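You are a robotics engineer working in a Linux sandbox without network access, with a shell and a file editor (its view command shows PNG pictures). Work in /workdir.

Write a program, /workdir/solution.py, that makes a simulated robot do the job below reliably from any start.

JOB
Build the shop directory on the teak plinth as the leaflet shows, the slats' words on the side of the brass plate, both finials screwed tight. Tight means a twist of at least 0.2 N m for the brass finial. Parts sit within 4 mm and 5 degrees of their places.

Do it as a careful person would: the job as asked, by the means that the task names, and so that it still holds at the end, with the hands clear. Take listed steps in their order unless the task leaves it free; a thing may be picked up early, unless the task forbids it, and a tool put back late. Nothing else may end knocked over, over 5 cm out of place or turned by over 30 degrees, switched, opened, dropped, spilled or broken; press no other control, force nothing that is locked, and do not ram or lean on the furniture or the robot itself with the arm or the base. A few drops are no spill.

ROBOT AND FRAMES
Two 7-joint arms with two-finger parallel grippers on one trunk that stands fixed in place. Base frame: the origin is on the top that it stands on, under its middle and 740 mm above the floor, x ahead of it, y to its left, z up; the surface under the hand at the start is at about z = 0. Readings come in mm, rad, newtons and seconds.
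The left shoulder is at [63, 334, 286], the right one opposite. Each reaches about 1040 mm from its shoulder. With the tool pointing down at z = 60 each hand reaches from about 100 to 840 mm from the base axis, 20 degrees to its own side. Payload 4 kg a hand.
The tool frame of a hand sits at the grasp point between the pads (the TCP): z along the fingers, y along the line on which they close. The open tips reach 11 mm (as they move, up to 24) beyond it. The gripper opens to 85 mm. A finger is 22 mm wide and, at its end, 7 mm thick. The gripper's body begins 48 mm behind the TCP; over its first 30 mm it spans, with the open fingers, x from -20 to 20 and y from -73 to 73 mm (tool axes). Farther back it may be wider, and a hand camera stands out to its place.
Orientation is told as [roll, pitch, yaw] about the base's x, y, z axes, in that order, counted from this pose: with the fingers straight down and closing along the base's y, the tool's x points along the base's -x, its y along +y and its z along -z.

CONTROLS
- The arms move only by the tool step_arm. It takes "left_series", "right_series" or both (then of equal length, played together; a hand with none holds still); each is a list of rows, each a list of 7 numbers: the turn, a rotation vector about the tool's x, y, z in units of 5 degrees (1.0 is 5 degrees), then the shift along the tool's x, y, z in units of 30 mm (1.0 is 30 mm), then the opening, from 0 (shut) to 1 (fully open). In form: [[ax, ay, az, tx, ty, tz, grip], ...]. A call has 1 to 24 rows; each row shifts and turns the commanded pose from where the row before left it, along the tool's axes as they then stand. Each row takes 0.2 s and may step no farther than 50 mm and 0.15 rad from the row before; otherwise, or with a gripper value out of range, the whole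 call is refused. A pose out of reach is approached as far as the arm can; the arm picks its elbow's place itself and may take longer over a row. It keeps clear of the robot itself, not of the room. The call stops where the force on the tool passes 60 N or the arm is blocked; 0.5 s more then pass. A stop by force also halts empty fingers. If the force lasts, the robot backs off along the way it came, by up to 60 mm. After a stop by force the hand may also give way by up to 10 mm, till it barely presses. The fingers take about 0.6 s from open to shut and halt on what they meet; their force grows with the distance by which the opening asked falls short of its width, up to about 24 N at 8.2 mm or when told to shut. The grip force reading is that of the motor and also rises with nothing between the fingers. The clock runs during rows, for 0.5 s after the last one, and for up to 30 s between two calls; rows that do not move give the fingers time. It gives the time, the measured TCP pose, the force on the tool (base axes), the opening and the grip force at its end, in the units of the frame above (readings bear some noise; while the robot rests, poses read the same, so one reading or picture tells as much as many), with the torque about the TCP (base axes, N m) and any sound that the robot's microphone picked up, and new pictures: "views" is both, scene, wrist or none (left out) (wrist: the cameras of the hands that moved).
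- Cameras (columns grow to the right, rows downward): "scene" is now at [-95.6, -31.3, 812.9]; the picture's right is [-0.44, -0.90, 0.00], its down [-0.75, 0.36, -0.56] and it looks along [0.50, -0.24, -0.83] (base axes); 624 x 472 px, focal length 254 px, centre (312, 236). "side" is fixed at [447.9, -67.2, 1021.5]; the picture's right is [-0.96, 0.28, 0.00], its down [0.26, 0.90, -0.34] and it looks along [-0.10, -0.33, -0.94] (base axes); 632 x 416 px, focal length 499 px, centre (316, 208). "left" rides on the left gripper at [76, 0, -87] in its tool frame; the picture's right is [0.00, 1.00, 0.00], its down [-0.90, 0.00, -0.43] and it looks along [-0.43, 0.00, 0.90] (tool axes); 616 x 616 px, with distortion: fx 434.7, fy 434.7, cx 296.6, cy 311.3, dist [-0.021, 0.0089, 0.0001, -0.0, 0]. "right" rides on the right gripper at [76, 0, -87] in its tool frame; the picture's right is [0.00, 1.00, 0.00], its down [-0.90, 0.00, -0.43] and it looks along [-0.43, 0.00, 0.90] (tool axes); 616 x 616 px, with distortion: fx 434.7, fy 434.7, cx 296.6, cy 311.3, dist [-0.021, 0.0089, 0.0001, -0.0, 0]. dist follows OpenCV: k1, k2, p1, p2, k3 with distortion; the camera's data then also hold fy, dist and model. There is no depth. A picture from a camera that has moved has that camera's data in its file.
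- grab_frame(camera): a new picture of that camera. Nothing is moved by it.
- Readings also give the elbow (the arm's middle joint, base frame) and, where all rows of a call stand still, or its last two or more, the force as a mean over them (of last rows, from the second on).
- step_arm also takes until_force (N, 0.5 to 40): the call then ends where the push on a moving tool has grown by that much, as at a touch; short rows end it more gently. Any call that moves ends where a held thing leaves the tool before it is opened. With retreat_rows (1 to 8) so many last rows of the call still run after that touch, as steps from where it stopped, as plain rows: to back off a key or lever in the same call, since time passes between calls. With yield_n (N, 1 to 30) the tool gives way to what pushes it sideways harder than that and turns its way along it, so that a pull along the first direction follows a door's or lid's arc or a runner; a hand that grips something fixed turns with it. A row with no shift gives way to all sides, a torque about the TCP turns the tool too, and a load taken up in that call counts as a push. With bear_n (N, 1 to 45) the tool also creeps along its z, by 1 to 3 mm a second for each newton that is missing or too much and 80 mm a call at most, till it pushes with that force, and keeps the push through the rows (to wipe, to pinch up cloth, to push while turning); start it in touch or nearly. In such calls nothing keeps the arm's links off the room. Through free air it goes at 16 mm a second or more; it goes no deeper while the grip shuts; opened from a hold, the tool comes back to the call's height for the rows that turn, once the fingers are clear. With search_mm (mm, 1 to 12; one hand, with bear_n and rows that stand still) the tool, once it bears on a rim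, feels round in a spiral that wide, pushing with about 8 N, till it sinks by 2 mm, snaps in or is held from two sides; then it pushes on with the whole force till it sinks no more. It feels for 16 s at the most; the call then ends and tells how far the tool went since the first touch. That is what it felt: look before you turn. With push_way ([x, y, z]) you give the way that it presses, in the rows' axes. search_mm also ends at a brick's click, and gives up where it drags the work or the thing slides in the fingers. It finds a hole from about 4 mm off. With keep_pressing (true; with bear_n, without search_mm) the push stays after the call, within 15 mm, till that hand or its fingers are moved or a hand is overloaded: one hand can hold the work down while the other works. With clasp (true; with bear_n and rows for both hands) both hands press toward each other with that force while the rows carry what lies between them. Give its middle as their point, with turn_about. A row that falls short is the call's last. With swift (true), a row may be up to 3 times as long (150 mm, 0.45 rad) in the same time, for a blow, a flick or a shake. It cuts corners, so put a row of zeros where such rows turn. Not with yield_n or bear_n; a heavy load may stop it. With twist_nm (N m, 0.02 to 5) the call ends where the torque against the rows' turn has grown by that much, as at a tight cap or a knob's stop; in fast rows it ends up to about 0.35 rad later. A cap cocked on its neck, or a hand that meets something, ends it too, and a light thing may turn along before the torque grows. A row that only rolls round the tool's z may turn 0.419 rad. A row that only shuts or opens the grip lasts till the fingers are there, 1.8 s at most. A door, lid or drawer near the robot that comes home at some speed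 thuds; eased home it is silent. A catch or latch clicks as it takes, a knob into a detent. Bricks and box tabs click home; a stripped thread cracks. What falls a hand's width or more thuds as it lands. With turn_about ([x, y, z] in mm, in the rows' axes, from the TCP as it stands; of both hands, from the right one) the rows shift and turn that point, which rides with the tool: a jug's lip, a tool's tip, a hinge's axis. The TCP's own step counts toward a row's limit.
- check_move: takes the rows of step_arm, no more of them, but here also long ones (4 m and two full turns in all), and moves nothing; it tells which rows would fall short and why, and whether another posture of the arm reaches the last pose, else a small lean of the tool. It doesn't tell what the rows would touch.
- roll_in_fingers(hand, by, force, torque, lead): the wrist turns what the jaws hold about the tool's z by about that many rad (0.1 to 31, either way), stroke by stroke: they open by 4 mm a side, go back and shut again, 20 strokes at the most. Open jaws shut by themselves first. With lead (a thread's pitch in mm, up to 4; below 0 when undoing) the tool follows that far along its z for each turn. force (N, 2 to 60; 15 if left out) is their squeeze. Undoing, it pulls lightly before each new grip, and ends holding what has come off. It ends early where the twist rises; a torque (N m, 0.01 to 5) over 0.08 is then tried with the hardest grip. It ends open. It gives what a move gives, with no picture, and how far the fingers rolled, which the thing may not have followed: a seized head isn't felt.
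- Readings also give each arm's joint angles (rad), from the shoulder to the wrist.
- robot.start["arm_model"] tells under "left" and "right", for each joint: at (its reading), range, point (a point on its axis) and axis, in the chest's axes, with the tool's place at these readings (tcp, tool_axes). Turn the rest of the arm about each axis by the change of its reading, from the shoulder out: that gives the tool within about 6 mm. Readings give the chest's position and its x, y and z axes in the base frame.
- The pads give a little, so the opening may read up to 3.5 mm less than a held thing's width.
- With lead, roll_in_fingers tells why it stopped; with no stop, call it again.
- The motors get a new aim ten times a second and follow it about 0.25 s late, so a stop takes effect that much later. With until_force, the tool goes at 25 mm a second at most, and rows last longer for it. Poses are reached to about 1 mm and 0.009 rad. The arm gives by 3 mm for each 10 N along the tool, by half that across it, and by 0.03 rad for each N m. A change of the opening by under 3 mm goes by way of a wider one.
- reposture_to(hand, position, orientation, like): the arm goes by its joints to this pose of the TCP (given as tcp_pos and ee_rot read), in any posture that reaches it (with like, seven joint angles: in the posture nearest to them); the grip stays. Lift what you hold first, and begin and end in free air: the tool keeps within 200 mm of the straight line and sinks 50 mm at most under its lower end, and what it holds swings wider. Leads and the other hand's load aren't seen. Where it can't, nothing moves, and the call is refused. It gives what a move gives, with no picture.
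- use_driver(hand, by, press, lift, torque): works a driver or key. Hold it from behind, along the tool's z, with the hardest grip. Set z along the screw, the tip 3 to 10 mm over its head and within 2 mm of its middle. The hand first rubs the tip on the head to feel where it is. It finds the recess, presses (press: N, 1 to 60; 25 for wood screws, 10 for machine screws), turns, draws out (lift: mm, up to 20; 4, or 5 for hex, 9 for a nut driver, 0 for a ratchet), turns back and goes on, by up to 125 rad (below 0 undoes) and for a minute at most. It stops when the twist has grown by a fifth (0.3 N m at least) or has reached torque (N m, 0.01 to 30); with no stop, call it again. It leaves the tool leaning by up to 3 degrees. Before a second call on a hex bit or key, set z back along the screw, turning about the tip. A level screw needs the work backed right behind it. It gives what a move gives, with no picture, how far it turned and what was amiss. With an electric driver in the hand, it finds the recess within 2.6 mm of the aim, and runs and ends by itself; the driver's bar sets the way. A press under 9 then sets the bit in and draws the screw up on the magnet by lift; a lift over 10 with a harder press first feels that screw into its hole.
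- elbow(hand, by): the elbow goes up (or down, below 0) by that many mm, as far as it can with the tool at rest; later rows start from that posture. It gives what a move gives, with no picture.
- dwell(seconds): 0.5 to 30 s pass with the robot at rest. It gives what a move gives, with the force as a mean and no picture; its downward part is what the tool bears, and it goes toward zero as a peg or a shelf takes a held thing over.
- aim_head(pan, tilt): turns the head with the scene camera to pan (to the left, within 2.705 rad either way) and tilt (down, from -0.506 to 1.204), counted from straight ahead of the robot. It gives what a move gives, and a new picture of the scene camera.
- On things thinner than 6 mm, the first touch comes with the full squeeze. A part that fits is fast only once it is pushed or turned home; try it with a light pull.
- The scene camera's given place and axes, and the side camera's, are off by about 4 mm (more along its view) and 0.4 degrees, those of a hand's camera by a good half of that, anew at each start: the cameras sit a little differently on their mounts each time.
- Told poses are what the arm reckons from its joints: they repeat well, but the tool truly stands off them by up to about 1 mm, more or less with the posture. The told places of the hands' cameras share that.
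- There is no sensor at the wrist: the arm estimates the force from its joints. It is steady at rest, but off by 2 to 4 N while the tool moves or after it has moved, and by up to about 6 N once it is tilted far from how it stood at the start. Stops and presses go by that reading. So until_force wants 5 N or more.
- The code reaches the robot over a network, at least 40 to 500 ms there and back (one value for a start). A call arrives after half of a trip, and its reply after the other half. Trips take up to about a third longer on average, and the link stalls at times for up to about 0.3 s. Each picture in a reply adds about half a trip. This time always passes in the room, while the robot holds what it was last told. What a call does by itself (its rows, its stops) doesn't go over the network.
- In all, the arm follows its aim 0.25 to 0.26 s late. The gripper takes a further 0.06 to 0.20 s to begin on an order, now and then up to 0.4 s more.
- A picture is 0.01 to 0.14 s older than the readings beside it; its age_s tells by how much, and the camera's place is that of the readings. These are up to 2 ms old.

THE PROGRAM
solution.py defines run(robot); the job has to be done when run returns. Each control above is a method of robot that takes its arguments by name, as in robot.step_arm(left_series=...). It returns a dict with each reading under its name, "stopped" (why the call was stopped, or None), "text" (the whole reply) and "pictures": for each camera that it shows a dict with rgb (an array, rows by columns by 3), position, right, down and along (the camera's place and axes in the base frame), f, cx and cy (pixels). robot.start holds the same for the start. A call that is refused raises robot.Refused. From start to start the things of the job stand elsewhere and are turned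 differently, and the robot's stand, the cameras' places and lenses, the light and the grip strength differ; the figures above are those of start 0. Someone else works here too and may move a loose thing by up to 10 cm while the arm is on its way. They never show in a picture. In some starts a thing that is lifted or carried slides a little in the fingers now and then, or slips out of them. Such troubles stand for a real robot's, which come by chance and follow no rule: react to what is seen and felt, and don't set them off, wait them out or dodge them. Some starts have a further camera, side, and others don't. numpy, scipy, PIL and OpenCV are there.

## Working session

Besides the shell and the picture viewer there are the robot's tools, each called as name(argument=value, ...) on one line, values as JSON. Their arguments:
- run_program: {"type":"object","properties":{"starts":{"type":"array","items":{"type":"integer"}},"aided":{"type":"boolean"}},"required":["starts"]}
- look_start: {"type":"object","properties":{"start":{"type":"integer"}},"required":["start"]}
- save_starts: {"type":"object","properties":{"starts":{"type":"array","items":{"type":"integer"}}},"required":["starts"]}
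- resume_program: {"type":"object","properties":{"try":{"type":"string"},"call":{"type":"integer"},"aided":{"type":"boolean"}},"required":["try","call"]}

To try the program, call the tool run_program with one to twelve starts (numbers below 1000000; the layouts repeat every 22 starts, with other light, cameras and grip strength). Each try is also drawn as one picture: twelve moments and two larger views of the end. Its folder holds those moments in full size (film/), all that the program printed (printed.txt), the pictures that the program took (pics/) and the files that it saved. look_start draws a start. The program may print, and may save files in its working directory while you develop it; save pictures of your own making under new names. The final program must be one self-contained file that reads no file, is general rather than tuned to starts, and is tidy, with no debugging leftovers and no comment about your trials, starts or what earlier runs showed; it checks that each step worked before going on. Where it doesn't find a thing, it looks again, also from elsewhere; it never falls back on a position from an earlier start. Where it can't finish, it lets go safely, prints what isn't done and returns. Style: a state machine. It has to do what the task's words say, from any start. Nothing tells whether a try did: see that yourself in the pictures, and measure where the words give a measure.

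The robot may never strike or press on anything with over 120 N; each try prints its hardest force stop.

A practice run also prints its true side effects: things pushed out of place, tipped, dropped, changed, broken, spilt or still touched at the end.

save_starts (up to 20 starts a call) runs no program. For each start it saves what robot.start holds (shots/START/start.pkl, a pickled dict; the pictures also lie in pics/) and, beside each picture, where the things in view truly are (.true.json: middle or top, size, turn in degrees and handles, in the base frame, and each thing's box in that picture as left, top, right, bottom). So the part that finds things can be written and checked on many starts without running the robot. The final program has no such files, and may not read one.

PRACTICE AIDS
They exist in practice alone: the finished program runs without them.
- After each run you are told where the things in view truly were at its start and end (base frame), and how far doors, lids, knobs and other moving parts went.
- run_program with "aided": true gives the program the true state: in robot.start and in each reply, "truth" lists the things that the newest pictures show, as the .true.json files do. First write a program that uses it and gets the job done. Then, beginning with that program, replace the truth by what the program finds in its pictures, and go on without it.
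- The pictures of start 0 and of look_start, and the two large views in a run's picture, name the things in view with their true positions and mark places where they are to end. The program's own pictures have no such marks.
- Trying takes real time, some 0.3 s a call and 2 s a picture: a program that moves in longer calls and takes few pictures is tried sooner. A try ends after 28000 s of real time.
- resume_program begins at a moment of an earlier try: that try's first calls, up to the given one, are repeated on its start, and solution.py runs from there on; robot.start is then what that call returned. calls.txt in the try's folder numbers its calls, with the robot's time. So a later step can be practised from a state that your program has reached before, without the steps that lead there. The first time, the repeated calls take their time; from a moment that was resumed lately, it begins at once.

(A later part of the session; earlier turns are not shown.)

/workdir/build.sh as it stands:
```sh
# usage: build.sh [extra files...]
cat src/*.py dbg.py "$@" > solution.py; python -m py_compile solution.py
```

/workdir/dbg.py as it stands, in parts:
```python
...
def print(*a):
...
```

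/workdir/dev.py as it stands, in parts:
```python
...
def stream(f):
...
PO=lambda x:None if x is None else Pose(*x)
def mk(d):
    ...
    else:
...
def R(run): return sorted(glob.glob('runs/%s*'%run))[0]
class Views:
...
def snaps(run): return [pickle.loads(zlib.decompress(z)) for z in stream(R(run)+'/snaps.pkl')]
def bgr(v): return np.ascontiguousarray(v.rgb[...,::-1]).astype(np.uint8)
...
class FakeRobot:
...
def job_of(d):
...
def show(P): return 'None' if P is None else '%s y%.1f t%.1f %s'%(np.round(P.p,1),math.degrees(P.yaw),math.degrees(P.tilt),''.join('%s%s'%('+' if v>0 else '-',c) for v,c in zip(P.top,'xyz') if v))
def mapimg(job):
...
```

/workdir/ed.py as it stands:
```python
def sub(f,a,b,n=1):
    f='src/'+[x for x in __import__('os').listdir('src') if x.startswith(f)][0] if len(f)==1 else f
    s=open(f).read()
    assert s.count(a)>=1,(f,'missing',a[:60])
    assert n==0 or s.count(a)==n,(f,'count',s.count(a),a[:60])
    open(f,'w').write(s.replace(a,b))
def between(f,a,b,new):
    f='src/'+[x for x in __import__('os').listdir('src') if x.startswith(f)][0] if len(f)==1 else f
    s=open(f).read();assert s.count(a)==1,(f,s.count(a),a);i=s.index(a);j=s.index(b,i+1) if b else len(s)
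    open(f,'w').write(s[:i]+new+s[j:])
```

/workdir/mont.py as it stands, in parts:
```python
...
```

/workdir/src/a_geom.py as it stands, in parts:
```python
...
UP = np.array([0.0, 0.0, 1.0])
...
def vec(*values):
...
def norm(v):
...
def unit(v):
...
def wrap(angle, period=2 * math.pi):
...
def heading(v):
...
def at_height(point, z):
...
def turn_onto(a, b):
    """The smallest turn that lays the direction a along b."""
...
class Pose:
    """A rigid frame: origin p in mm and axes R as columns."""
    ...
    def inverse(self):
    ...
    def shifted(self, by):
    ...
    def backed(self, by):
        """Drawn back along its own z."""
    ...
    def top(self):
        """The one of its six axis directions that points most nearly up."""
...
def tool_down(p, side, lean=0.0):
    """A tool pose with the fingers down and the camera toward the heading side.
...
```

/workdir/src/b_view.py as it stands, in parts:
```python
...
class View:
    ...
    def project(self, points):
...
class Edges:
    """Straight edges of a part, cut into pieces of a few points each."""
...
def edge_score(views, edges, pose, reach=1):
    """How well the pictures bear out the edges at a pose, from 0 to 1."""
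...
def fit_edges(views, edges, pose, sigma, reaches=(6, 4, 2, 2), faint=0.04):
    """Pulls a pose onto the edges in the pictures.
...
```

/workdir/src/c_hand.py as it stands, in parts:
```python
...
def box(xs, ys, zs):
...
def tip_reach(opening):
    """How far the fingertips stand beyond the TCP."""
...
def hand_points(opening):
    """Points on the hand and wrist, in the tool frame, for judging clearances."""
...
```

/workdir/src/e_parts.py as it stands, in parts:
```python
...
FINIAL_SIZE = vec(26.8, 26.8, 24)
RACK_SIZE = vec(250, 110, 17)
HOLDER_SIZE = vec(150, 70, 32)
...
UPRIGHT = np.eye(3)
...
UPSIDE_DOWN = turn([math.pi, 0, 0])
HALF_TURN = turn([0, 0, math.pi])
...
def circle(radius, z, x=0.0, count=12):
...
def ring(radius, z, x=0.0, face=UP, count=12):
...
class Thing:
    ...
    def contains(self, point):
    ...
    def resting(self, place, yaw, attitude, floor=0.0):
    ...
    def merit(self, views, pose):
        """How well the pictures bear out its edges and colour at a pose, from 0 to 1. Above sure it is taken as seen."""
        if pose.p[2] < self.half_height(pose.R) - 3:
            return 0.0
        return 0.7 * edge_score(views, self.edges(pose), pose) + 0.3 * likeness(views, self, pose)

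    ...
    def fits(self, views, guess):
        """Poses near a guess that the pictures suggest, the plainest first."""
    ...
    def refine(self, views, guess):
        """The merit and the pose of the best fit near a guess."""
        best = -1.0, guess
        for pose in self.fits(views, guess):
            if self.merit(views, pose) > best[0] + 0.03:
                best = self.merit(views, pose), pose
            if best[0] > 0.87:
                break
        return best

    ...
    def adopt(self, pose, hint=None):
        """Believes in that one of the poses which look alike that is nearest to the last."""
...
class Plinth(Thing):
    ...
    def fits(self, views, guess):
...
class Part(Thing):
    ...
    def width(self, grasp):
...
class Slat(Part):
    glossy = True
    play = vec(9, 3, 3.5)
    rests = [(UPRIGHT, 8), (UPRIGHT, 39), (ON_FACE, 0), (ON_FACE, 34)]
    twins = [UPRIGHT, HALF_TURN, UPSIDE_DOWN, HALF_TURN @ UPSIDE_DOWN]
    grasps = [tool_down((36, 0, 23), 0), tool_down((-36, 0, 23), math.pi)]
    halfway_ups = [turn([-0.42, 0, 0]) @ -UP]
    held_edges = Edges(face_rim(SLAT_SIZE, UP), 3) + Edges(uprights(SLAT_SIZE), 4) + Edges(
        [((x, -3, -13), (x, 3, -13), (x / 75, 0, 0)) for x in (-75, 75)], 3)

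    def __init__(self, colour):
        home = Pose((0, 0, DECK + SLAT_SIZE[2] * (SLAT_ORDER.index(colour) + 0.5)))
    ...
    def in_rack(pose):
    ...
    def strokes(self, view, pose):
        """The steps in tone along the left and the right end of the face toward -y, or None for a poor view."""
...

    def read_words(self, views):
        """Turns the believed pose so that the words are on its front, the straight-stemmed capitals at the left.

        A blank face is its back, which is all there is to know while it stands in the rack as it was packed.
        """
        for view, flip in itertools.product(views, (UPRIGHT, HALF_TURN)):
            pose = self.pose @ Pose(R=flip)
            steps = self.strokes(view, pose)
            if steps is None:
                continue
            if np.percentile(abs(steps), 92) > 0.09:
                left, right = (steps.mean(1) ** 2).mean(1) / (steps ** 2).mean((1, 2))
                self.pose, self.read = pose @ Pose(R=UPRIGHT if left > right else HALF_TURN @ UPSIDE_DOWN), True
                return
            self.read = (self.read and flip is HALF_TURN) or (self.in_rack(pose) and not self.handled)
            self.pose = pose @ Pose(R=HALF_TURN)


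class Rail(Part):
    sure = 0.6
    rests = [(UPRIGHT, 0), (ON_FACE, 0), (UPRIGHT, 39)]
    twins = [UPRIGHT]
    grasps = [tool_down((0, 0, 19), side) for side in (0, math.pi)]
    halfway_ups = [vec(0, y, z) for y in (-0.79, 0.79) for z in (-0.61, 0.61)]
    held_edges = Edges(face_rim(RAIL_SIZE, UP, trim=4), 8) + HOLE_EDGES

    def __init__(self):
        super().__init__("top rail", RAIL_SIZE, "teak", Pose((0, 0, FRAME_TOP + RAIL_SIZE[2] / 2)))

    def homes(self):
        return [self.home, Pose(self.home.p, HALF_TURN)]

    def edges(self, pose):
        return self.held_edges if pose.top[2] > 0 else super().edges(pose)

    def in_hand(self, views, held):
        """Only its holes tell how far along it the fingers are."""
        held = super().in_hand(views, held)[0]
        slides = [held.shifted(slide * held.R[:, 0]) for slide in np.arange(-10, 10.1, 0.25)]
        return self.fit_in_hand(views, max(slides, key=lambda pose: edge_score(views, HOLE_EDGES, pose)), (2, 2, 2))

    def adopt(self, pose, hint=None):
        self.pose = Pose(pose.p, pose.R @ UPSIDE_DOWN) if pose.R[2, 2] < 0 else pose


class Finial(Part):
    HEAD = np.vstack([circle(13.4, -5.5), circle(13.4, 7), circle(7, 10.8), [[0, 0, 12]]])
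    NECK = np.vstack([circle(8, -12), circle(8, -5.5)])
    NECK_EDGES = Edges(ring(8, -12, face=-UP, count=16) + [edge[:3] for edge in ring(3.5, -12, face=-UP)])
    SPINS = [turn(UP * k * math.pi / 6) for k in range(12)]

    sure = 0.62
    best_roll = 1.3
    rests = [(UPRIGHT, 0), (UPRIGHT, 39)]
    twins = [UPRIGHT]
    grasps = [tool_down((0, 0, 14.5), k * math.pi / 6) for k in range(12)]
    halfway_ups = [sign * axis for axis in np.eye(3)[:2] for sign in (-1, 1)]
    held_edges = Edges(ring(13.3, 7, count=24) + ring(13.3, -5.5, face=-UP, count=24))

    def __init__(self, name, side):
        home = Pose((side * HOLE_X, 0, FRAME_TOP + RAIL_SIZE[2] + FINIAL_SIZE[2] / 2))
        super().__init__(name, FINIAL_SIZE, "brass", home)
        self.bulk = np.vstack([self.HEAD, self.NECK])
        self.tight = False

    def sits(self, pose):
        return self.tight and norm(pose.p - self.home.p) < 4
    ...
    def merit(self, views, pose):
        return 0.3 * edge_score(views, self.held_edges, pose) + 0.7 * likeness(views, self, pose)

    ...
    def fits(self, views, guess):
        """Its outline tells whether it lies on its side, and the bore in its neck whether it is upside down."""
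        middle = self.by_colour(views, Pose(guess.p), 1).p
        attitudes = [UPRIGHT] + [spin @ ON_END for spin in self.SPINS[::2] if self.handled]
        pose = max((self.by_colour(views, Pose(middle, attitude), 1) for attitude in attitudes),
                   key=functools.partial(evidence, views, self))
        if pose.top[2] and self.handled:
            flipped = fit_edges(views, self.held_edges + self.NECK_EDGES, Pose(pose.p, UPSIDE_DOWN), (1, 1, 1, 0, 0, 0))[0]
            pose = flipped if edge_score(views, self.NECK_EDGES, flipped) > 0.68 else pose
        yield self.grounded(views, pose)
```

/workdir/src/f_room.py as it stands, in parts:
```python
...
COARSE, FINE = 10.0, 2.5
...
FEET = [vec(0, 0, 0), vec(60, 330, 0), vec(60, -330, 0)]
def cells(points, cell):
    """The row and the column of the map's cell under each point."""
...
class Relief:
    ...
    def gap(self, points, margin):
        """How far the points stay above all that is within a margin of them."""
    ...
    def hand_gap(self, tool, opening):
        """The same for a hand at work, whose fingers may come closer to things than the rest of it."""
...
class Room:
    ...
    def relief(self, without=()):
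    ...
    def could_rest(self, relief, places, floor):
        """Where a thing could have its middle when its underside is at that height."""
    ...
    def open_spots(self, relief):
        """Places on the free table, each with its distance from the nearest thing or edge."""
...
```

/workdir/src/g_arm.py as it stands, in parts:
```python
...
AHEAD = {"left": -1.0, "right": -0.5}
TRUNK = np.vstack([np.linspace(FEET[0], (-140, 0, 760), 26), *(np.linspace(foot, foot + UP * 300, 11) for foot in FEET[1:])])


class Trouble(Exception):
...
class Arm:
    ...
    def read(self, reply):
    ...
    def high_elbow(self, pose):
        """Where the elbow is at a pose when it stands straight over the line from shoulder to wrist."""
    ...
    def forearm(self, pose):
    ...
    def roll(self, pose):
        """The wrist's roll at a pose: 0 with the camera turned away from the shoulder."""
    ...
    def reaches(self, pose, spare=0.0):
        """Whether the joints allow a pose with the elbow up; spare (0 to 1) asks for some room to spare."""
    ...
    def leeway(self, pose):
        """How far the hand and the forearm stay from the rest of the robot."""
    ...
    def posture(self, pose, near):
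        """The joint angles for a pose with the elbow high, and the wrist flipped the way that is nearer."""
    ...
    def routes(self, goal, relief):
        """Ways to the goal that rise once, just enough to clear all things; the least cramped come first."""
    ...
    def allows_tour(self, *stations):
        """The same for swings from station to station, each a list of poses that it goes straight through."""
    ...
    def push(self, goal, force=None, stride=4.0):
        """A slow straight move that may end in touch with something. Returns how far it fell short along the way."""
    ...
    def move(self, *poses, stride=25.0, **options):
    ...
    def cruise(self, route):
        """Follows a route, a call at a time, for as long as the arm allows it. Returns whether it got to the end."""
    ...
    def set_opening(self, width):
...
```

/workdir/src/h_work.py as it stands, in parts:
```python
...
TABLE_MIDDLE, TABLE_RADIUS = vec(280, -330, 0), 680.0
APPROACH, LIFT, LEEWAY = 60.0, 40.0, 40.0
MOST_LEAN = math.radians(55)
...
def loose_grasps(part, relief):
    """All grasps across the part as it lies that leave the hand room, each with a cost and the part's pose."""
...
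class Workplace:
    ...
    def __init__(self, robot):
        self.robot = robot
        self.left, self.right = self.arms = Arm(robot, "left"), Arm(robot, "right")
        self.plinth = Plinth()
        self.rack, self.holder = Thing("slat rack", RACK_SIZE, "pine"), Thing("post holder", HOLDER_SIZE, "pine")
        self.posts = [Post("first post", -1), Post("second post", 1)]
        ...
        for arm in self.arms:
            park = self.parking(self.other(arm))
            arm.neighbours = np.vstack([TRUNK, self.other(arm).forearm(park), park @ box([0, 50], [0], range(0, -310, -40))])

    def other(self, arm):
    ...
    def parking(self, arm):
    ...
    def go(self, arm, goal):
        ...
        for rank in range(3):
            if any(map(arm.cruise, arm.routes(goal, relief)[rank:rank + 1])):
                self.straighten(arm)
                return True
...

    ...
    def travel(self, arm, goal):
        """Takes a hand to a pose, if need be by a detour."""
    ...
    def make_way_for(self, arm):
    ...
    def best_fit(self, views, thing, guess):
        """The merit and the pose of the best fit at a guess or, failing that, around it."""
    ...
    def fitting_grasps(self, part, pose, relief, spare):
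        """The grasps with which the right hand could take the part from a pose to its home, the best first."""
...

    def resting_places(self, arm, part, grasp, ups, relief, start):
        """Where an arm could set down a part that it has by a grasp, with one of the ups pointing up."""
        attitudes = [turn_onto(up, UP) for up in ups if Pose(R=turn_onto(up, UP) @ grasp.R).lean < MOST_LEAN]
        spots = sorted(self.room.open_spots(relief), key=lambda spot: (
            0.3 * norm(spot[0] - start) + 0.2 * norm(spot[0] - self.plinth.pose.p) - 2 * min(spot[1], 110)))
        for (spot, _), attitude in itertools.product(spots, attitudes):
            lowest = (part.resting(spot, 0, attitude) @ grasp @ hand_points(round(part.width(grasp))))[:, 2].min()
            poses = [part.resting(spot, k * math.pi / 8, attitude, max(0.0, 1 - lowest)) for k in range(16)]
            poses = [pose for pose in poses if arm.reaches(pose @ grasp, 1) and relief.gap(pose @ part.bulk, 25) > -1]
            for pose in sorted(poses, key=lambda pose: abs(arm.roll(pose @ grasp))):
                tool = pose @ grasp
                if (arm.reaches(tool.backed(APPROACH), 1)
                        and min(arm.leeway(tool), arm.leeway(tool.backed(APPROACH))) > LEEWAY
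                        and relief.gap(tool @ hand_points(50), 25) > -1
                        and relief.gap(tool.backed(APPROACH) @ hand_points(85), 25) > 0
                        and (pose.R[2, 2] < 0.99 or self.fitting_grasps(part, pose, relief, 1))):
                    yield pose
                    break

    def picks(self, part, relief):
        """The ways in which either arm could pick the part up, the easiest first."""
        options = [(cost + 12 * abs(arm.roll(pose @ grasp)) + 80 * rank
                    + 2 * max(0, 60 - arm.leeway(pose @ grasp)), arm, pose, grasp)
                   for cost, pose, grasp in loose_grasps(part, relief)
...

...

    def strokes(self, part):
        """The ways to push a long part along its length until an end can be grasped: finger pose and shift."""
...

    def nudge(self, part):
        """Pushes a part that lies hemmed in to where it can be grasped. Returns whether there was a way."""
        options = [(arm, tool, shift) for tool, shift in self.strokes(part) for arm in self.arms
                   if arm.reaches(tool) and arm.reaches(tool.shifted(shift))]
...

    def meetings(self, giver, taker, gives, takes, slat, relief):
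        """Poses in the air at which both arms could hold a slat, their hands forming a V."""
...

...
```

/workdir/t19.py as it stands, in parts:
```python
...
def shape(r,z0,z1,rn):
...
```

```bash
cd /workdir && cat > e4.py <<'E'
from ed import *
between('e','''    def read_words(self, views):''','''class Rail(Part):''','''    def read_words(self, views):
        """Turns the believed pose so that the words are on its front, the straight-stemmed capitals at the left.

        A blank back is all that needs to be seen while it stands in the rack as it was packed.
        """
        for view in views:
            from_front = (self.pose.inverse() @ view.camera.p)[1] < 0
            pose = self.pose @ Pose(R=UPRIGHT if from_front else HALF_TURN)
            steps = self.strokes(view, pose)
            if steps is None:
                continue
            if np.percentile(abs(steps), 92) > 0.09:
                left, right = (steps.mean(1) ** 2).mean(1) / (steps ** 2).mean((1, 2))
                self.pose, self.read = pose @ Pose(R=UPRIGHT if left > right else HALF_TURN @ UPSIDE_DOWN), True
                return
            self.read = not from_front and (self.read or self.in_rack(pose) and not self.handled)
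            self.pose = pose @ Pose(R=HALF_TURN)


''')
sub('h','def strokes(self, part)','def shoves(self, part)');sub('h','self.strokes(part)','self.shoves(part)')
sub('h','''            if any(map(arm.cruise, arm.routes(goal, relief)[rank:rank + 1])):
''','''            routes = arm.routes(goal, relief)
            if rank < len(routes) and arm.cruise(routes[rank]):
''')
E
python e4.py; cat > t30.py <<'E'
from dev import *
job=job_of(snaps('021_start0')[3])
for a in job.arms:
    a.read(FakeRobot.start);print(a.side,a.joints,a.posture(a.pose,a.joints),a.elbow,a.high_elbow(a.pose))
    P=job.parking(a);print(' park',P.p,a.reaches(P,1),a.leeway(P),np.degrees(a.posture(P,np.zeros(7))),a.high_elbow(P))
a=job.right;a.aim=job.parking(a);t=time.time();r=a.routes(tool_down((150,-120,100),0.5),job.room.relief());print(len(r),time.time()-t)
V=Views('021_start0');ims=[]
for i in (35,30,1,0):
    v=V[i];im=bgr(v)
    for p in TRUNK:
        if (p-v.camera.p)@v.camera.R[:,2]>60:
            u=v.project(p);r=48*434/((p-v.camera.p)@v.camera.R[:,2])
            if abs(u).max()<2000: cv2.circle(im,tuple(int(x) for x in u),int(r),(0,255,0),1)
    ims.append(im)
cv2.imwrite('tmp/a.png',np.vstack([np.hstack(ims[:2]),np.hstack(ims[2:])]))
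# words margins
F=[];B=[]
for run in sorted(glob.glob('runs/021_*')):
    d=list(stream(run+'/views.pkl'))
    for k,x in enumerate(d):
        if x['state'] in('LOCATE','PLAN') and 'slat' in (x['part'] or ''):
            t=[t for t in x['truth'] if x['part'].split()[0] in t['name'] and 'slat' in t['name']]
            nxt=[y for y in d[k+1:k+4] if y['state'] in('REGRASP','FIT') and y['part']==x['part']]
            if not nxt or not t: continue
            P=PO(nxt[0]['things'][x['part']])
            if norm(P.p-t[0]['centre'])>5 or P.p[2]>25 or P.R[2,2]<.9: continue
            if abs(wrap(P.yaw-math.radians(t[0]['yaw'])))>1: print('turned',run,k,show(P),t[0]['yaw'])
            v=mk(x);s=Slat(x['part'].split()[0]);fr=(P.inverse()@v.camera.p)[1]<0
            st=s.strokes(v,P@Pose(R=UPRIGHT if fr else HALF_TURN))
            if st is not None: (F if fr else B).append(np.percentile(abs(st),92))
print(np.round(sorted(F),2),np.round(sorted(B),3))
E
python t30.py
```

```text
left [ 0.69  0.62 -0.17  0.8   0.1   1.72  2.32] [ 0.78  0.61  0.    0.81 -0.    1.72  2.36] [249.9 179.1 628.8] [235.39 165.19 630.7 ]
 park [159.82 218.99 470.  ] True 167.497092532994 [ 50.   -20.61   0.    92.08   0.   108.53   0.  ] [-31.8  447.35 679.58]
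right [-0.32  0.32  0.42  1.5  -0.13  1.36 -2.4 ] [-0.6   0.3   0.    1.49  0.    1.35 -2.54] [ 184.7 -376.9  685. ] [ 162.48 -406.49  687.14]
 park [ 362.36 -639.36  380.  ] True 311.82939565376654 [-45.    15.95   0.    74.2    0.    89.85   0.  ] [ 140.04 -417.04  690.31]
5 0.0296478271484375
[] []
```

View /workdir/tmp/a.png

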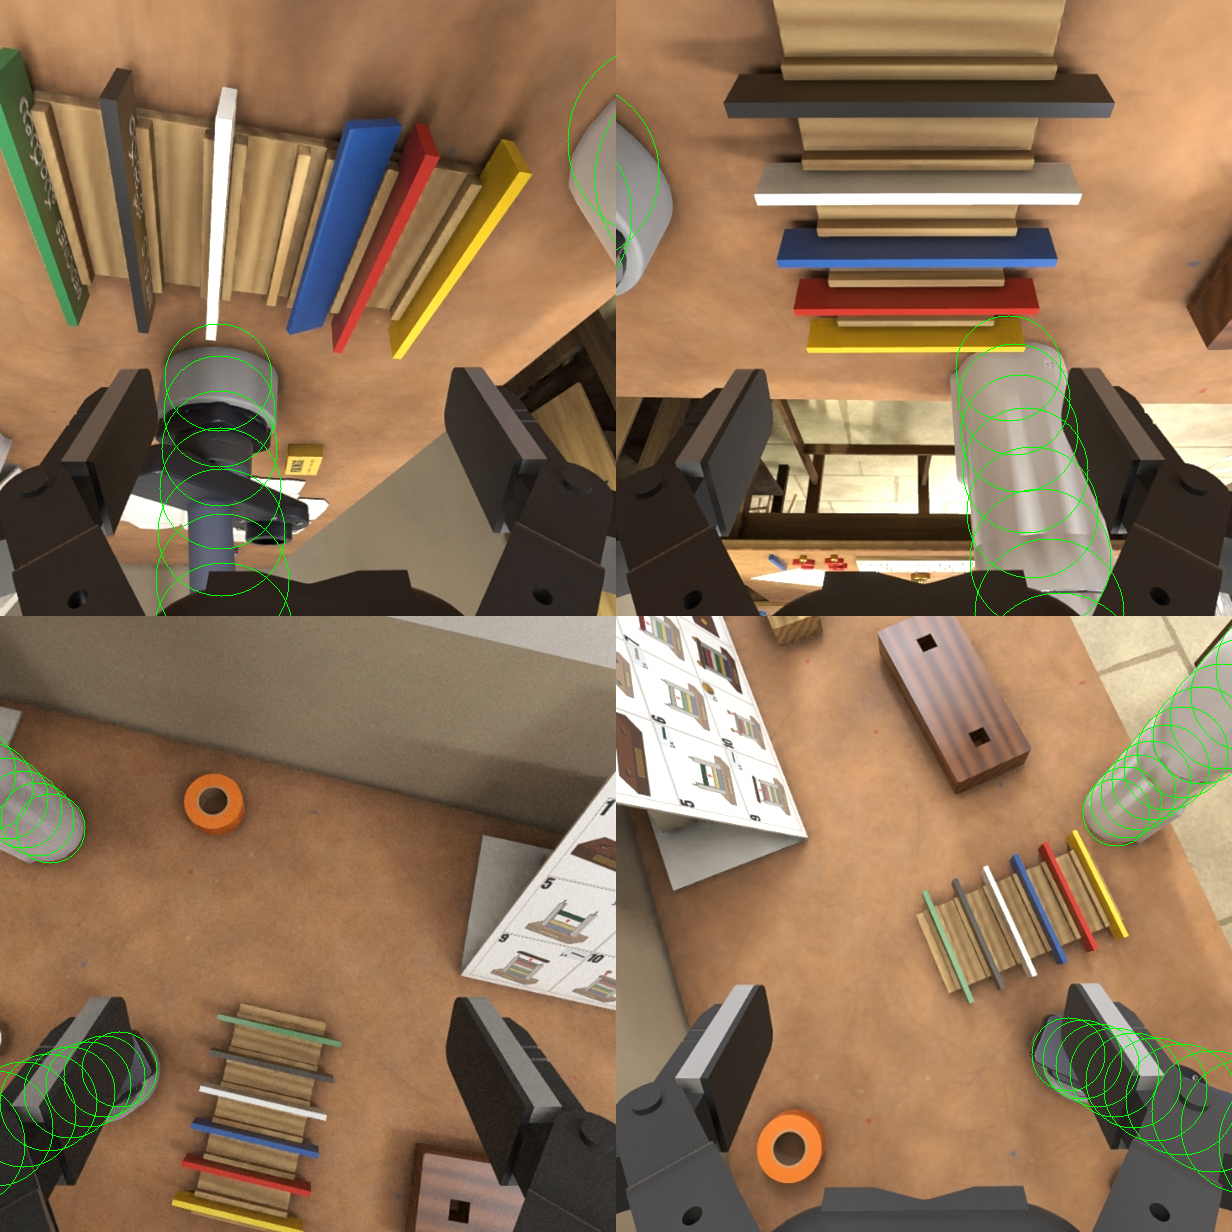

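```bash
cd /workdir && cat > t31.py <<'E'
from dev import *
F=[];B=[]
for run in sorted(glob.glob('runs/021_*')):
    d=list(stream(run+'/views.pkl'))
    if run.endswith('t0'): print([t['name'] for t in d[30]['truth']])
    for k,x in enumerate(d):
        if x['state'] in('LOCATE','PLAN') and 'slat' in (x['part'] or ''):
            nxt=[y for y in d[k+1:k+4] if y['state'] in('REGRASP','FIT') and y['part']==x['part']]
            if not nxt: continue
            P=PO(nxt[0]['things'][x['part']])
            t=[t for t in x['truth'] if norm(P.p-t['centre'])<5]
            if not t or P.p[2]>25 or P.R[2,2]<.9: continue
            if abs(wrap(P.yaw-math.radians(t[0]['yaw'])))>1: print('turned',run,k,show(P),t[0]['yaw'])
            v=mk(x);s=Slat(x['part'].split()[0]);fr=(P.inverse()@v.camera.p)[1]<0
            st=s.strokes(v,P@Pose(R=UPRIGHT if fr else HALF_TURN))
            if st is not None: (F if fr else B).append(np.percentile(abs(st),92))
print(np.round(sorted(F),2),np.round(sorted(B),3))
E
python t31.py; cat > t32.py <<'E'
from dev import *
d=[d for d in snaps('021_start0') if d['state']=='REGRASP'][-1];job=job_of(d);s=job.part
V=Views('021_start0');ids=[i for i,x in enumerate(V.d) if x['state']=='LOCATE' and 175<x['n']<230];print(ids,show(s.pose))
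for g in (ids[:1],ids[1:3]):
    print(show(job.best_fit(V[g],s,s.pose)[1]),job.best_fit(V[g],s,s.pose)[0],[(show(p),round(s.merit(V[g],p),2)) for p in s.fits(V[g],s.pose)])
t=time.time()
for tool,shift in job.shoves(s): print(show(tool),shift,[(a.reaches(tool),round(a.leeway(tool))) for a in job.arms])
print(time.time()-t)
E
python t32.py; python t25.py
```

```text
['teak plinth', 'top rail', 'grooved post', 'grooved post', 'name slat', 'name slat', 'name slat', 'name slat', 'name slat', 'name slat', 'brass finial', 'brass finial', 'slat holder', 'touch-up tin', 'reflective tape roll', 'fixings packet']
[0.18 0.19 0.19 0.2  0.21 0.21 0.23 0.26 0.26 0.26 0.27 0.27 0.27 0.27 0.28 0.28 0.28 0.28 0.29 0.29 0.29 0.29 0.29 0.3  0.3  0.31 0.32 0.32 0.32 0.32 0.32 0.32 0.33
 0.33 0.33 0.34 0.34 0.34 0.34 0.35 0.35 0.35 0.37 0.38 0.38 0.38 0.39 0.39 0.39 0.41 0.43 0.43 0.44 0.45 0.45 0.45 0.48 0.55] [0.01 0.01 0.01 0.01 0.01 0.01 0.01 0.01 0.01 0.01 0.01 0.01 0.01 0.02 0.02 0.02 0.02 0.02 0.02 0.02 0.02 0.02 0.02 0.02 0.02 0.02 0.02 0.02 0.02 0.03 0.03 0.03 0.03
 0.03 0.03 0.03 0.03 0.03 0.03 0.03 0.03 0.03 0.03 0.04 0.04 0.04 0.04 0.04 0.04 0.05 0.05 0.05 0.05]
[35, 38, 39, 42, 43] [  98.1 -163.1   11. ] y-42.7 t0.0 +y
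[  95.9 -164.6   11. ] y-42.6 t0.0 +y 0.924658404669984 [('[  95.9 -164.6   11. ] y-42.6 t0.0 +y', 0.92), ('[ 100.1 -162.2   16.2] y-42.6 t0.0 +y', 0.86), ('[  96.6 -165.3   11. ] y-42.6 t0.0 +y', 0.92), ('[  94.4 -164.5    6.6] y-42.7 t0.0 +y', 0.91), ('[ 101.1 -165.7   18. ] y-42.8 t10.2 +y', 0.96), ('[  94.1 -163.     8.9] y-43.2 t4.6 +y', 0.95)]
[  98.  -162.8   11. ] y-42.7 t0.0 +y 0.893767943409767 [('[  98.  -162.8   11. ] y-42.7 t0.0 +y', 0.89), ('[  98.1 -164.3   14.6] y-42.7 t0.0 +y', 0.95), ('[  98.1 -162.9   11. ] y-42.7 t0.0 +y', 0.89), ('[  98.1 -164.3   14.6] y-42.7 t0.0 +y', 0.95), ('[  97.9 -164.4   15.4] y-42.6 t7.4 +y', 0.96), ('[  97.9 -164.3   15.4] y-42.6 t7.4 +y', 0.96)]
[  32.3 -102.3   32.6] y-42.7 t22.9 -z [ 68.31 -63.11   0.  ] [(True, 37), (False, 37)]
[  32.3 -102.3   32.6] y137.3 t22.9 -z [ 68.31 -63.11   0.  ] [(True, 9), (False, 9)]
0.16463112831115723
021_start9 left 4 0.2960968017578125 ['[335. 115.  13.] y-22.5 t0.0 +z', '[305. 115.  13.] y-45.0 t0.0 +z', '[365. 115.  13.] y-157.5 t0.0 +z', '[335.  85.  13.] y0.0 t0.0 +z']
021_start43 left 3 0.15654850006103516 ['[275. 115.  13.] y-45.0 t0.0 +z', '[245.  85.  13.] y-45.0 t0.0 +z', '[305. 145.  13.] y-67.5 t0.0 +z']
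021_start1 left 108 0.5187478065490723 ['[ 305. -185.   13.] y-22.5 t0.0 +z', '[ 305. -155.   13.] y-67.5 t0.0 +z', '[185.  -5.  13.] y-67.5 t0.0 +z', '[215. -35.  13.] y-67.5 t0.0 +z', '[ 305. -125.   13.] y-67.5 t0.0 +z']
```

View /workdir/tmp/a.png

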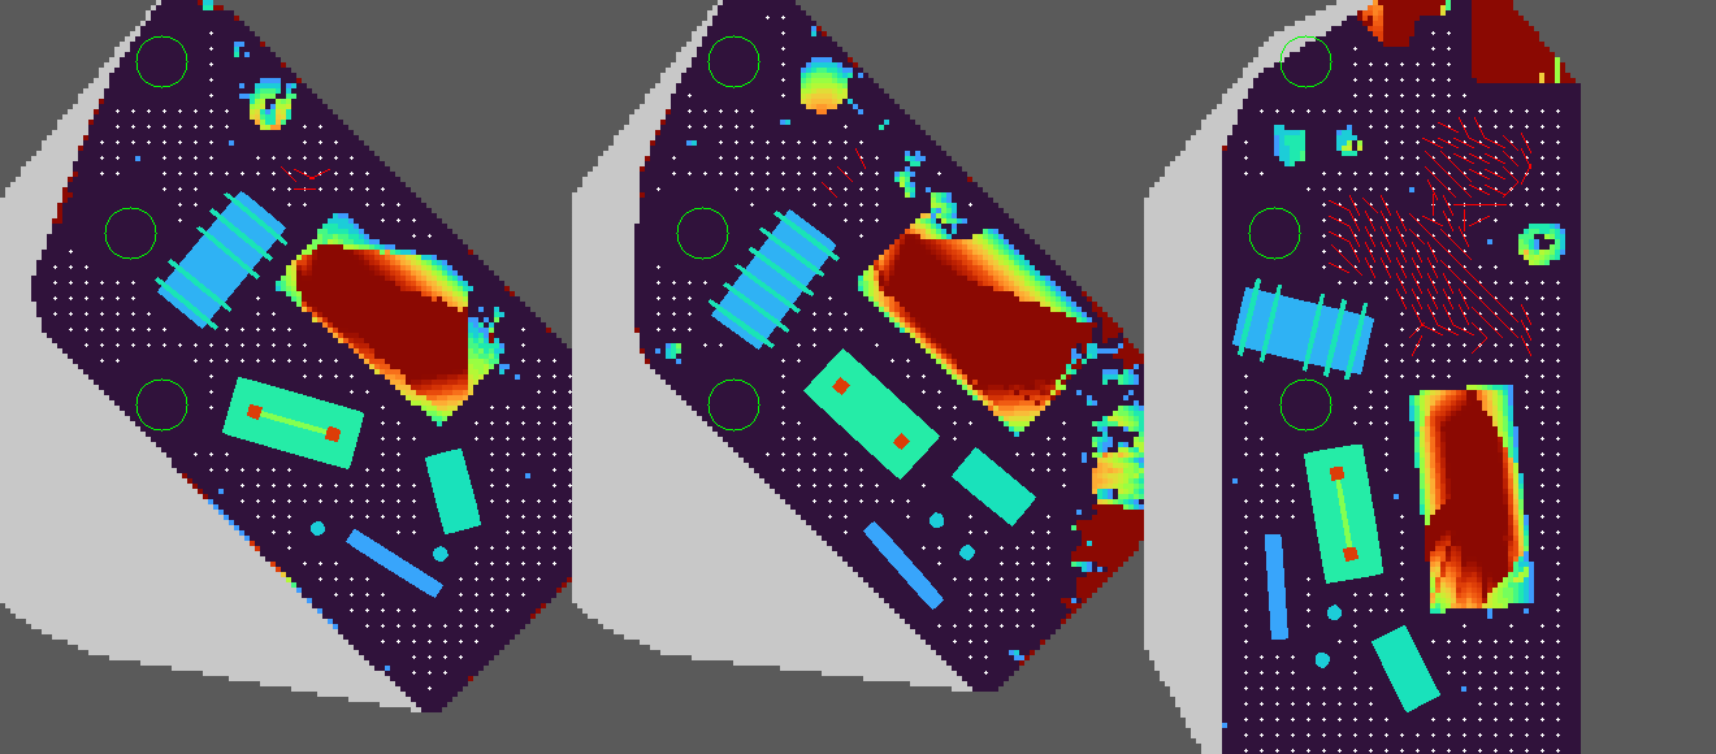

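```bash
cd /workdir && cat > t33.py <<'E'
from dev import *
d=[d for d in snaps('021_start0') if d['state']=='REGRASP'][-1];job=job_of(d);s=job.part
rel=job.room.relief(without=[s]);print(show(job.rack.pose),[show(x.pose) for x in job.slats])
P=s.pose;way=P.R[:,0]
for dist in (30,40,50,60,80):
    s.pose=P.shifted(way*dist);G=list(loose_grasps(s,rel));print(dist,len(G),len(job.picks(s,rel)),[(np.round(g.p),round(math.degrees((p@g).lean))) for c,p,g in sorted(G,key=lambda x:x[0])[:3]])
s.pose=P
im=mapimg(job);r,c=cells(P.p,FINE);r=im.shape[0]-1-r
cv2.imwrite('tmp/a.png',cv2.resize(im[r-70:r+70,c-70:c+70],None,fx=6,fy=6,interpolation=0))
E
python t33.py
```

```text
[ 126.5 -133.6    8.5] y-132.2 t0.0 +z ['[  98.1 -163.1   11. ] y-42.7 t0.0 +y', '[  52.3 -210.5   21. ] y137.8 t0.0 +z', '[195.4 -53.8  21. ] y137.4 t0.0 +z', '[ 140.1 -117.6   21. ] y137.4 t0.0 +z', '[  85.  -181.4   21. ] y137.7 t0.0 +z', '[169.8 -87.3  21. ] y137.0 t0.0 +z']
30 4 4 [(array([66., 13.,  0.]), 0), (array([66., 13.,  0.]), 0), (array([66., 19.,  0.]), 0)]
40 14 14 [(array([56., 13.,  0.]), 0), (array([56., 13.,  0.]), 0), (array([66., 13.,  0.]), 0)]
50 26 26 [(array([42., 13.,  0.]), 0), (array([42., 13.,  0.]), 0), (array([56., 13.,  0.]), 0)]
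60 34 34 [(array([42., 13.,  0.]), 0), (array([42., 13.,  0.]), 0), (array([56., 13.,  0.]), 0)]
80 48 50 [(array([20., 13.,  0.]), 0), (array([20., 13.,  0.]), 0), (array([20., 19.,  0.]), 0)]
```

View /workdir/tmp/a.png

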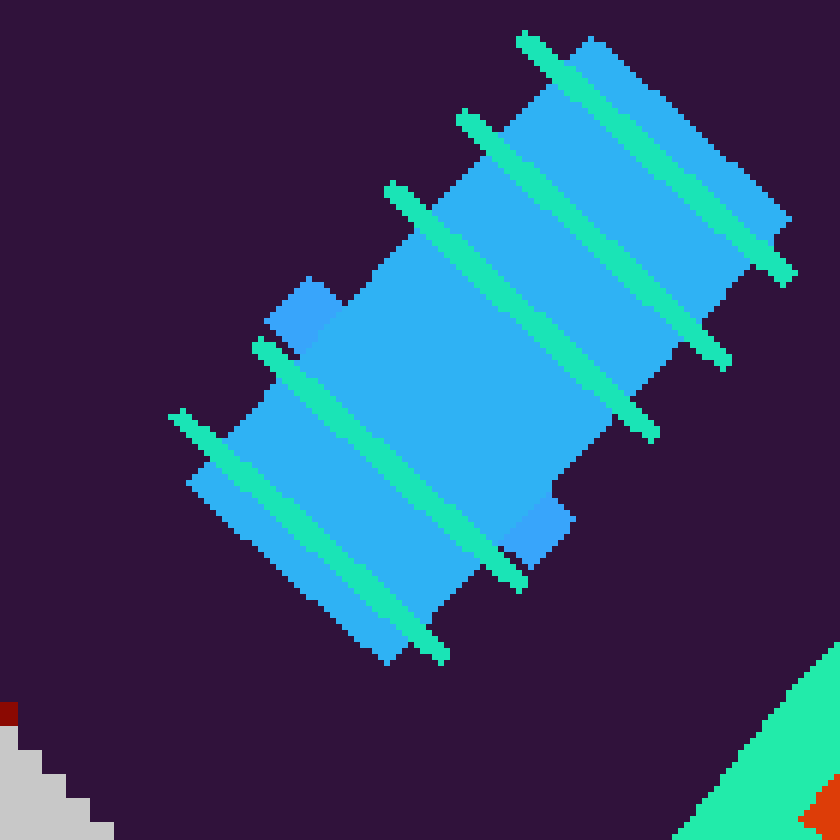

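```bash
cd /workdir && cat > e5.py <<'E'
from ed import *
between('h','''    def shoves(self, part):''','''    def meetings(self,''','''    def shoves(self, part):
        """The ways to push a long part along its length until an end can be grasped: finger pose and shift."""
        start, relief = part.pose, self.room.relief(without=[part])
        channel = self.room.relief(without=[part, self.rack])
        along = unit(at_height(start.R[:, part.size.argmax()], 0))
        floor = RACK_FLOOR if self.rack.pose and self.rack.contains(start.p) else 0.0
        for distance, way in itertools.product((40, 80), (along, -along)):
            extent, shift = part.bulk @ start.R.T @ way, (distance + RUN_UP - 11) * way
            ahead = start.p + np.outer(extent.max() + np.linspace(10, distance + 10, 9), way)
            moved = copy.copy(part)
            moved.pose = start.shifted(distance * way)
            if not (self.room.could_rest(channel, ahead, 0).all() and channel.gap(ahead, 5) > 0
                    and self.picks(moved, relief)):
                continue
            for aside, side, lean in itertools.product((0, 2.5, -2.5), (0, math.pi), (0, 0.4)):
                tip = start.p + (extent.min() - RUN_UP) * way + aside * np.cross(UP, way)
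                tool = tool_down(tip, heading(way) + side, -lean * math.cos(side)).backed(tip_reach(0))
                tool = tool.shifted(UP * (max(start.p[2] - 4, floor + 2.5) - (tool @ hand_points(0))[:, 2].min()))
                if (min(relief.hand_gap(tool.backed(back), 0) for back in (0, APPROACH)) > 0.3
                        and all(channel.hand_gap(tool.shifted(t * shift), 0) > 0.3 for t in np.linspace(0, 1, 12))):
                    yield tool, shift

    def nudge(self, part):
        """Pushes a part that lies hemmed in to where it can be grasped. Returns whether there was a way."""
        options = [(arm, tool, shift) for tool, shift in self.shoves(part) for arm in self.arms
                   if arm.reaches(tool) and arm.reaches(tool.shifted(shift))]
        options.sort(key=lambda option: norm(option[2]) - min(LEEWAY, option[0].leeway(option[1])))
        for arm, tool, shift in options[:12]:
            self.make_way_for(arm)
            end = tool.shifted(shift)
            if arm.allows_tour([tool.backed(APPROACH), tool, end, end.backed(APPROACH)]):
                arm.set_opening(0)
                self.travel(arm, tool.backed(APPROACH))
                arm.move(tool, stride=5, until_force=12)
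                short = arm.push(end, force=8)
                part.pose = part.pose.shifted((norm(shift) - short - RUN_UP + 11) * unit(shift))
                loose = arm.aim.shifted(-5 * unit(shift))
                arm.move(loose, loose.backed(APPROACH), stride=10)
                return True
        return False

''')
sub('h','APPROACH, LIFT, LEEWAY = 60.0, 40.0, 40.0','APPROACH, LIFT, LEEWAY, RUN_UP = 60.0, 40.0, 40.0, 24.0')
sub('e','RACK_SIZE = vec(250, 110, 17)','RACK_SIZE, RACK_FLOOR = vec(250, 110, 17), 8.0')
sub('e','rests = [(UPRIGHT, 8), (UPRIGHT, 39)','rests = [(UPRIGHT, RACK_FLOOR), (UPRIGHT, 39)')
sub('e','            if best[0] > 0.87:','            if best[0] > 0.87 and best[1].top[2]:')
between('h','''    def resting_places(self''','''    def picks(self''','''    def resting_places(self, arm, part, grasp, ups, relief, start):
        """Where an arm could set down a part that it has by a grasp, with one of the ups pointing up.

        The places with ample room to spare come first.
        """
        attitudes = [turn_onto(up, UP) for up in ups if Pose(R=turn_onto(up, UP) @ grasp.R).lean < MOST_LEAN]
        spots = sorted(self.room.open_spots(relief), key=lambda spot: (
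            0.3 * norm(spot[0] - start) + 0.2 * norm(spot[0] - self.plinth.pose.p) - 2 * min(spot[1], 110)))
        for spare, (spot, _), attitude in itertools.product((1, 0.5), spots, attitudes):
            margin = 25 * spare
            lowest = (part.resting(spot, 0, attitude) @ grasp @ hand_points(round(part.width(grasp))))[:, 2].min()
            poses = [part.resting(spot, k * math.pi / 8, attitude, max(0.0, 1 - lowest)) for k in range(16)]
            poses = [pose for pose in poses if relief.gap(pose @ part.bulk, margin) > -1]
            for pose in sorted(poses, key=lambda pose: abs(arm.roll(pose @ grasp))):
                tool = pose @ grasp
                if (all(arm.reaches(way, spare) and arm.leeway(way) > spare * LEEWAY
                        and relief.gap(way @ hand_points(opening), margin) > -1
                        for way, opening in ((tool, 50), (tool.backed(APPROACH), 85)))
                        and (pose.R[2, 2] < 0.99 or self.fitting_grasps(part, pose, relief, spare))):
                    yield pose
                    break

''')
sub('e','''        """How well the pictures bear out its edges and colour at a pose, from 0 to 1. Above sure it is taken as seen."""''','''        """How well the pictures bear out its edges and colour at a pose, from 0 to 1; above sure it is seen."""''')
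sub('e','''            flipped = fit_edges(views, self.held_edges + self.NECK_EDGES, Pose(pose.p, UPSIDE_DOWN), (1, 1, 1, 0, 0, 0))[0]
''','''            flipped = Pose(pose.p, UPSIDE_DOWN)
            flipped = fit_edges(views, self.HEAD_EDGES + self.NECK_EDGES, flipped, (1, 1, 1, 0, 0, 0))[0]
''')
sub('e','''    held_edges = Edges(ring(13.3, 7, count=24) + ring(13.3, -5.5, face=-UP, count=24))
''','')
sub('e','''    NECK_EDGES = Edges(''','''    HEAD_EDGES = Edges(ring(13.3, 7, count=24) + ring(13.3, -5.5, face=-UP, count=24))
    NECK_EDGES = Edges(''')
sub('e','0.3 * edge_score(views, self.held_edges, pose) + 0.7','0.3 * edge_score(views, self.HEAD_EDGES, pose) + 0.7')
sub('g','''TRUNK = np.vstack([np.linspace(FEET[0], (-140, 0, 760), 26), *(np.linspace(foot, foot + UP * 300, 11) for foot in FEET[1:])])
''','''TRUNK = np.vstack([np.linspace(FEET[0], (-140, 0, 760), 26),
                   *(np.linspace(foot, foot + UP * 300, 11) for foot in FEET[1:])])
''')
sub('h','''            park = self.parking(self.other(arm))
            arm.neighbours = np.vstack([TRUNK, self.other(arm).forearm(park), park @ box([0, 50], [0], range(0, -310, -40))])
''','''            parked = self.parking(self.other(arm))
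            hand = parked @ box([0, 50], [0], range(0, -310, -40))
            arm.neighbours = np.vstack([TRUNK, self.other(arm).forearm(parked), hand])
''')
E
python e5.py; sh build.sh; awk 'length>120{print FILENAME": "FNR": "length}' src/*.py; python t32.py; python t25.py
cat > t34.py <<'E'
from dev import *
# what would be planned for every slat / post at each start's first snapshot after stock
for run in sorted(glob.glob('runs/021_*')):
    S=[pickle.loads(zlib.decompress(z)) for z in stream(run+'/snaps.pkl')]
    d=[s for s in S if s['state']=='LOCATE' and 'slat' in s['part']]
    if not d: continue
    job=job_of(d[0]);out=[]
    for s in job.slats:
        s.adopt(s.pose,job.plinth.pose);rel=job.room.relief(without=[s]);t=time.time()
        if job.fitting_grasps(s,s.pose,rel,0): out.append('direct')
        else:
            arm,pose,grasp=job.picks(s,rel)[0];ps=list(job.resting_places(arm,s,grasp,[UP],rel,pose.p))
            out.append('%s%d@%d,%d(%.1fs)'%(arm.side[0],len(ps),*ps[0].p[:2],time.time()-t) if ps else 'NONE')
        s.pose=None
    print(run[9:],*out)
E
python t34.py
```

```text
[35, 38, 39, 42, 43] [  98.1 -163.1   11. ] y-42.7 t0.0 +y
[ 101.1 -165.7   18. ] y-42.8 t10.2 +y 0.9576843583199286 [('[  95.9 -164.6   11. ] y-42.6 t0.0 +y', 0.92), ('[ 100.1 -162.2   16.2] y-42.6 t0.0 +y', 0.86), ('[  96.6 -165.3   11. ] y-42.6 t0.0 +y', 0.92), ('[  94.4 -164.5    6.6] y-42.7 t0.0 +y', 0.91), ('[ 101.1 -165.7   18. ] y-42.8 t10.2 +y', 0.96), ('[  94.1 -163.     8.9] y-43.2 t4.6 +y', 0.95)]
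[  98.1 -164.3   14.6] y-42.7 t0.0 +y 0.9460686892762199 [('[  98.  -162.8   11. ] y-42.7 t0.0 +y', 0.89), ('[  98.1 -164.3   14.6] y-42.7 t0.0 +y', 0.95), ('[  98.1 -162.9   11. ] y-42.7 t0.0 +y', 0.89), ('[  98.1 -164.3   14.6] y-42.7 t0.0 +y', 0.95), ('[  97.9 -164.4   15.4] y-42.6 t7.4 +y', 0.96), ('[  97.9 -164.3   15.4] y-42.6 t7.4 +y', 0.96)]
[ 25.4 -95.9  34.5] y-42.7 t0.0 -z [ 38.93 -35.97   0.  ] [(True, 5), (False, 5)]
[ 25.4 -95.9  34.5] y137.3 t0.0 -z [ 38.93 -35.97   0.  ] [(True, -34), (False, -34)]
[ 27.1 -94.1  34.5] y-42.7 t0.0 -z [ 38.93 -35.97   0.  ] [(True, 4), (True, 4)]
[  34.  -100.4   36.1] y-42.7 t22.9 -z [ 38.93 -35.97   0.  ] [(True, 37), (False, 37)]
[ 27.1 -94.1  34.5] y137.3 t0.0 -z [ 38.93 -35.97   0.  ] [(True, -36), (True, -36)]
[  34.  -100.4   36.1] y137.3 t22.9 -z [ 38.93 -35.97   0.  ] [(True, 8), (False, 8)]
[ 23.7 -97.8  34.5] y-42.7 t0.0 -z [ 38.93 -35.97   0.  ] [(True, 6), (False, 6)]
[ 23.7 -97.8  34.5] y137.3 t0.0 -z [ 38.93 -35.97   0.  ] [(True, -31), (False, -31)]
[ 170.8 -230.3   34.5] y137.3 t0.0 -z [-38.93  35.97  -0.  ] [(True, 28), (False, 28)]
[ 170.8 -230.3   34.5] y-42.7 t0.0 -z [-38.93  35.97  -0.  ] [(True, 28), (False, 28)]
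[ 169.2 -232.1   34.5] y137.3 t0.0 -z [-38.93  35.97  -0.  ] [(True, 25), (False, 25)]
[ 169.2 -232.1   34.5] y-42.7 t0.0 -z [-38.93  35.97  -0.  ] [(True, 25), (False, 25)]
[ 172.5 -228.5   34.5] y137.3 t0.0 -z [-38.93  35.97  -0.  ] [(True, 30), (False, 30)]
[ 165.7 -222.1   36.1] y137.3 t22.9 -z [-38.93  35.97  -0.  ] [(True, 30), (False, 30)]
[ 172.5 -228.5   34.5] y-42.7 t0.0 -z [-38.93  35.97  -0.  ] [(True, 30), (False, 30)]
[ 165.7 -222.1   36.1] y-42.7 t22.9 -z [-38.93  35.97  -0.  ] [(True, 30), (False, 30)]
[ 25.4 -95.9  34.5] y-42.7 t0.0 -z [ 68.31 -63.11   0.  ] [(True, 5), (False, 5)]
[ 25.4 -95.9  34.5] y137.3 t0.0 -z [ 68.31 -63.11   0.  ] [(True, -34), (False, -34)]
[ 27.1 -94.1  34.5] y-42.7 t0.0 -z [ 68.31 -63.11   0.  ] [(True, 4), (True, 4)]
[  34.  -100.4   36.1] y-42.7 t22.9 -z [ 68.31 -63.11   0.  ] [(True, 37), (False, 37)]
[ 27.1 -94.1  34.5] y137.3 t0.0 -z [ 68.31 -63.11   0.  ] [(True, -36), (True, -36)]
[  34.  -100.4   36.1] y137.3 t22.9 -z [ 68.31 -63.11   0.  ] [(True, 8), (False, 8)]
[ 23.7 -97.8  34.5] y-42.7 t0.0 -z [ 68.31 -63.11   0.  ] [(True, 6), (False, 6)]
[ 23.7 -97.8  34.5] y137.3 t0.0 -z [ 68.31 -63.11   0.  ] [(True, -31), (False, -31)]
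0.191605806350708
021_start9 left 20 0.5923511981964111 ['[335. 115.  13.] y-22.5 t0.0 +z', '[305. 115.  13.] y-45.0 t0.0 +z', '[365. 115.  13.] y-157.5 t0.0 +z', '[335.  85.  13.] y0.0 t0.0 +z', '[ 275. -215.   13.] y-45.0 t0.0 +z']
021_start43 left 20 0.33428287506103516 ['[275. 115.  13.] y-45.0 t0.0 +z', '[245.  85.  13.] y-45.0 t0.0 +z', '[305. 145.  13.] y-67.5 t0.0 +z', '[245. 115.  13.] y-45.0 t0.0 +z', '[275.  85.  13.] y-90.0 t0.0 +z']
021_start1 left 248 1.0009431838989258 ['[ 305. -185.   13.] y-22.5 t0.0 +z', '[ 305. -155.   13.] y-67.5 t0.0 +z', '[185.  -5.  13.] y-67.5 t0.0 +z', '[215. -35.  13.] y-67.5 t0.0 +z', '[ 305. -125.   13.] y-67.5 t0.0 +z']
start0 l131@335,-185(0.8s) l145@335,-185(0.8s) direct direct l136@335,-155(0.8s) direct
start1 l187@305,-185(1.3s) l242@305,-185(1.1s) l213@305,-185(1.3s) l184@305,-185(1.3s) l245@305,-185(1.1s) l207@305,-185(1.3s)
start28 l56@305,55(0.7s) l41@305,55(0.7s) direct direct l61@305,55(0.6s) direct
start30 direct l32@335,85(0.6s) direct direct l34@245,-185(0.6s) direct
start32 direct l33@275,-185(0.6s) direct direct l36@275,-185(0.7s) direct
start37 l90@365,25(0.6s) l90@365,25(0.6s) direct direct l93@305,-125(0.7s) direct
start38 direct l77@305,-155(0.7s) direct direct direct direct
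start4 direct l94@215,85(0.8s) direct direct l97@275,55(0.8s) direct
start40 l82@305,55(0.8s) l63@305,55(0.9s) direct direct l86@305,55(0.7s) direct
start43 direct l20@275,115(0.4s) direct direct l22@275,115(0.4s) direct
start9 direct l5@305,-245(0.6s) r64@305,-515(0.8s) r64@305,-515(0.8s) l5@305,-245(0.7s) r64@305,-515(0.8s)
```

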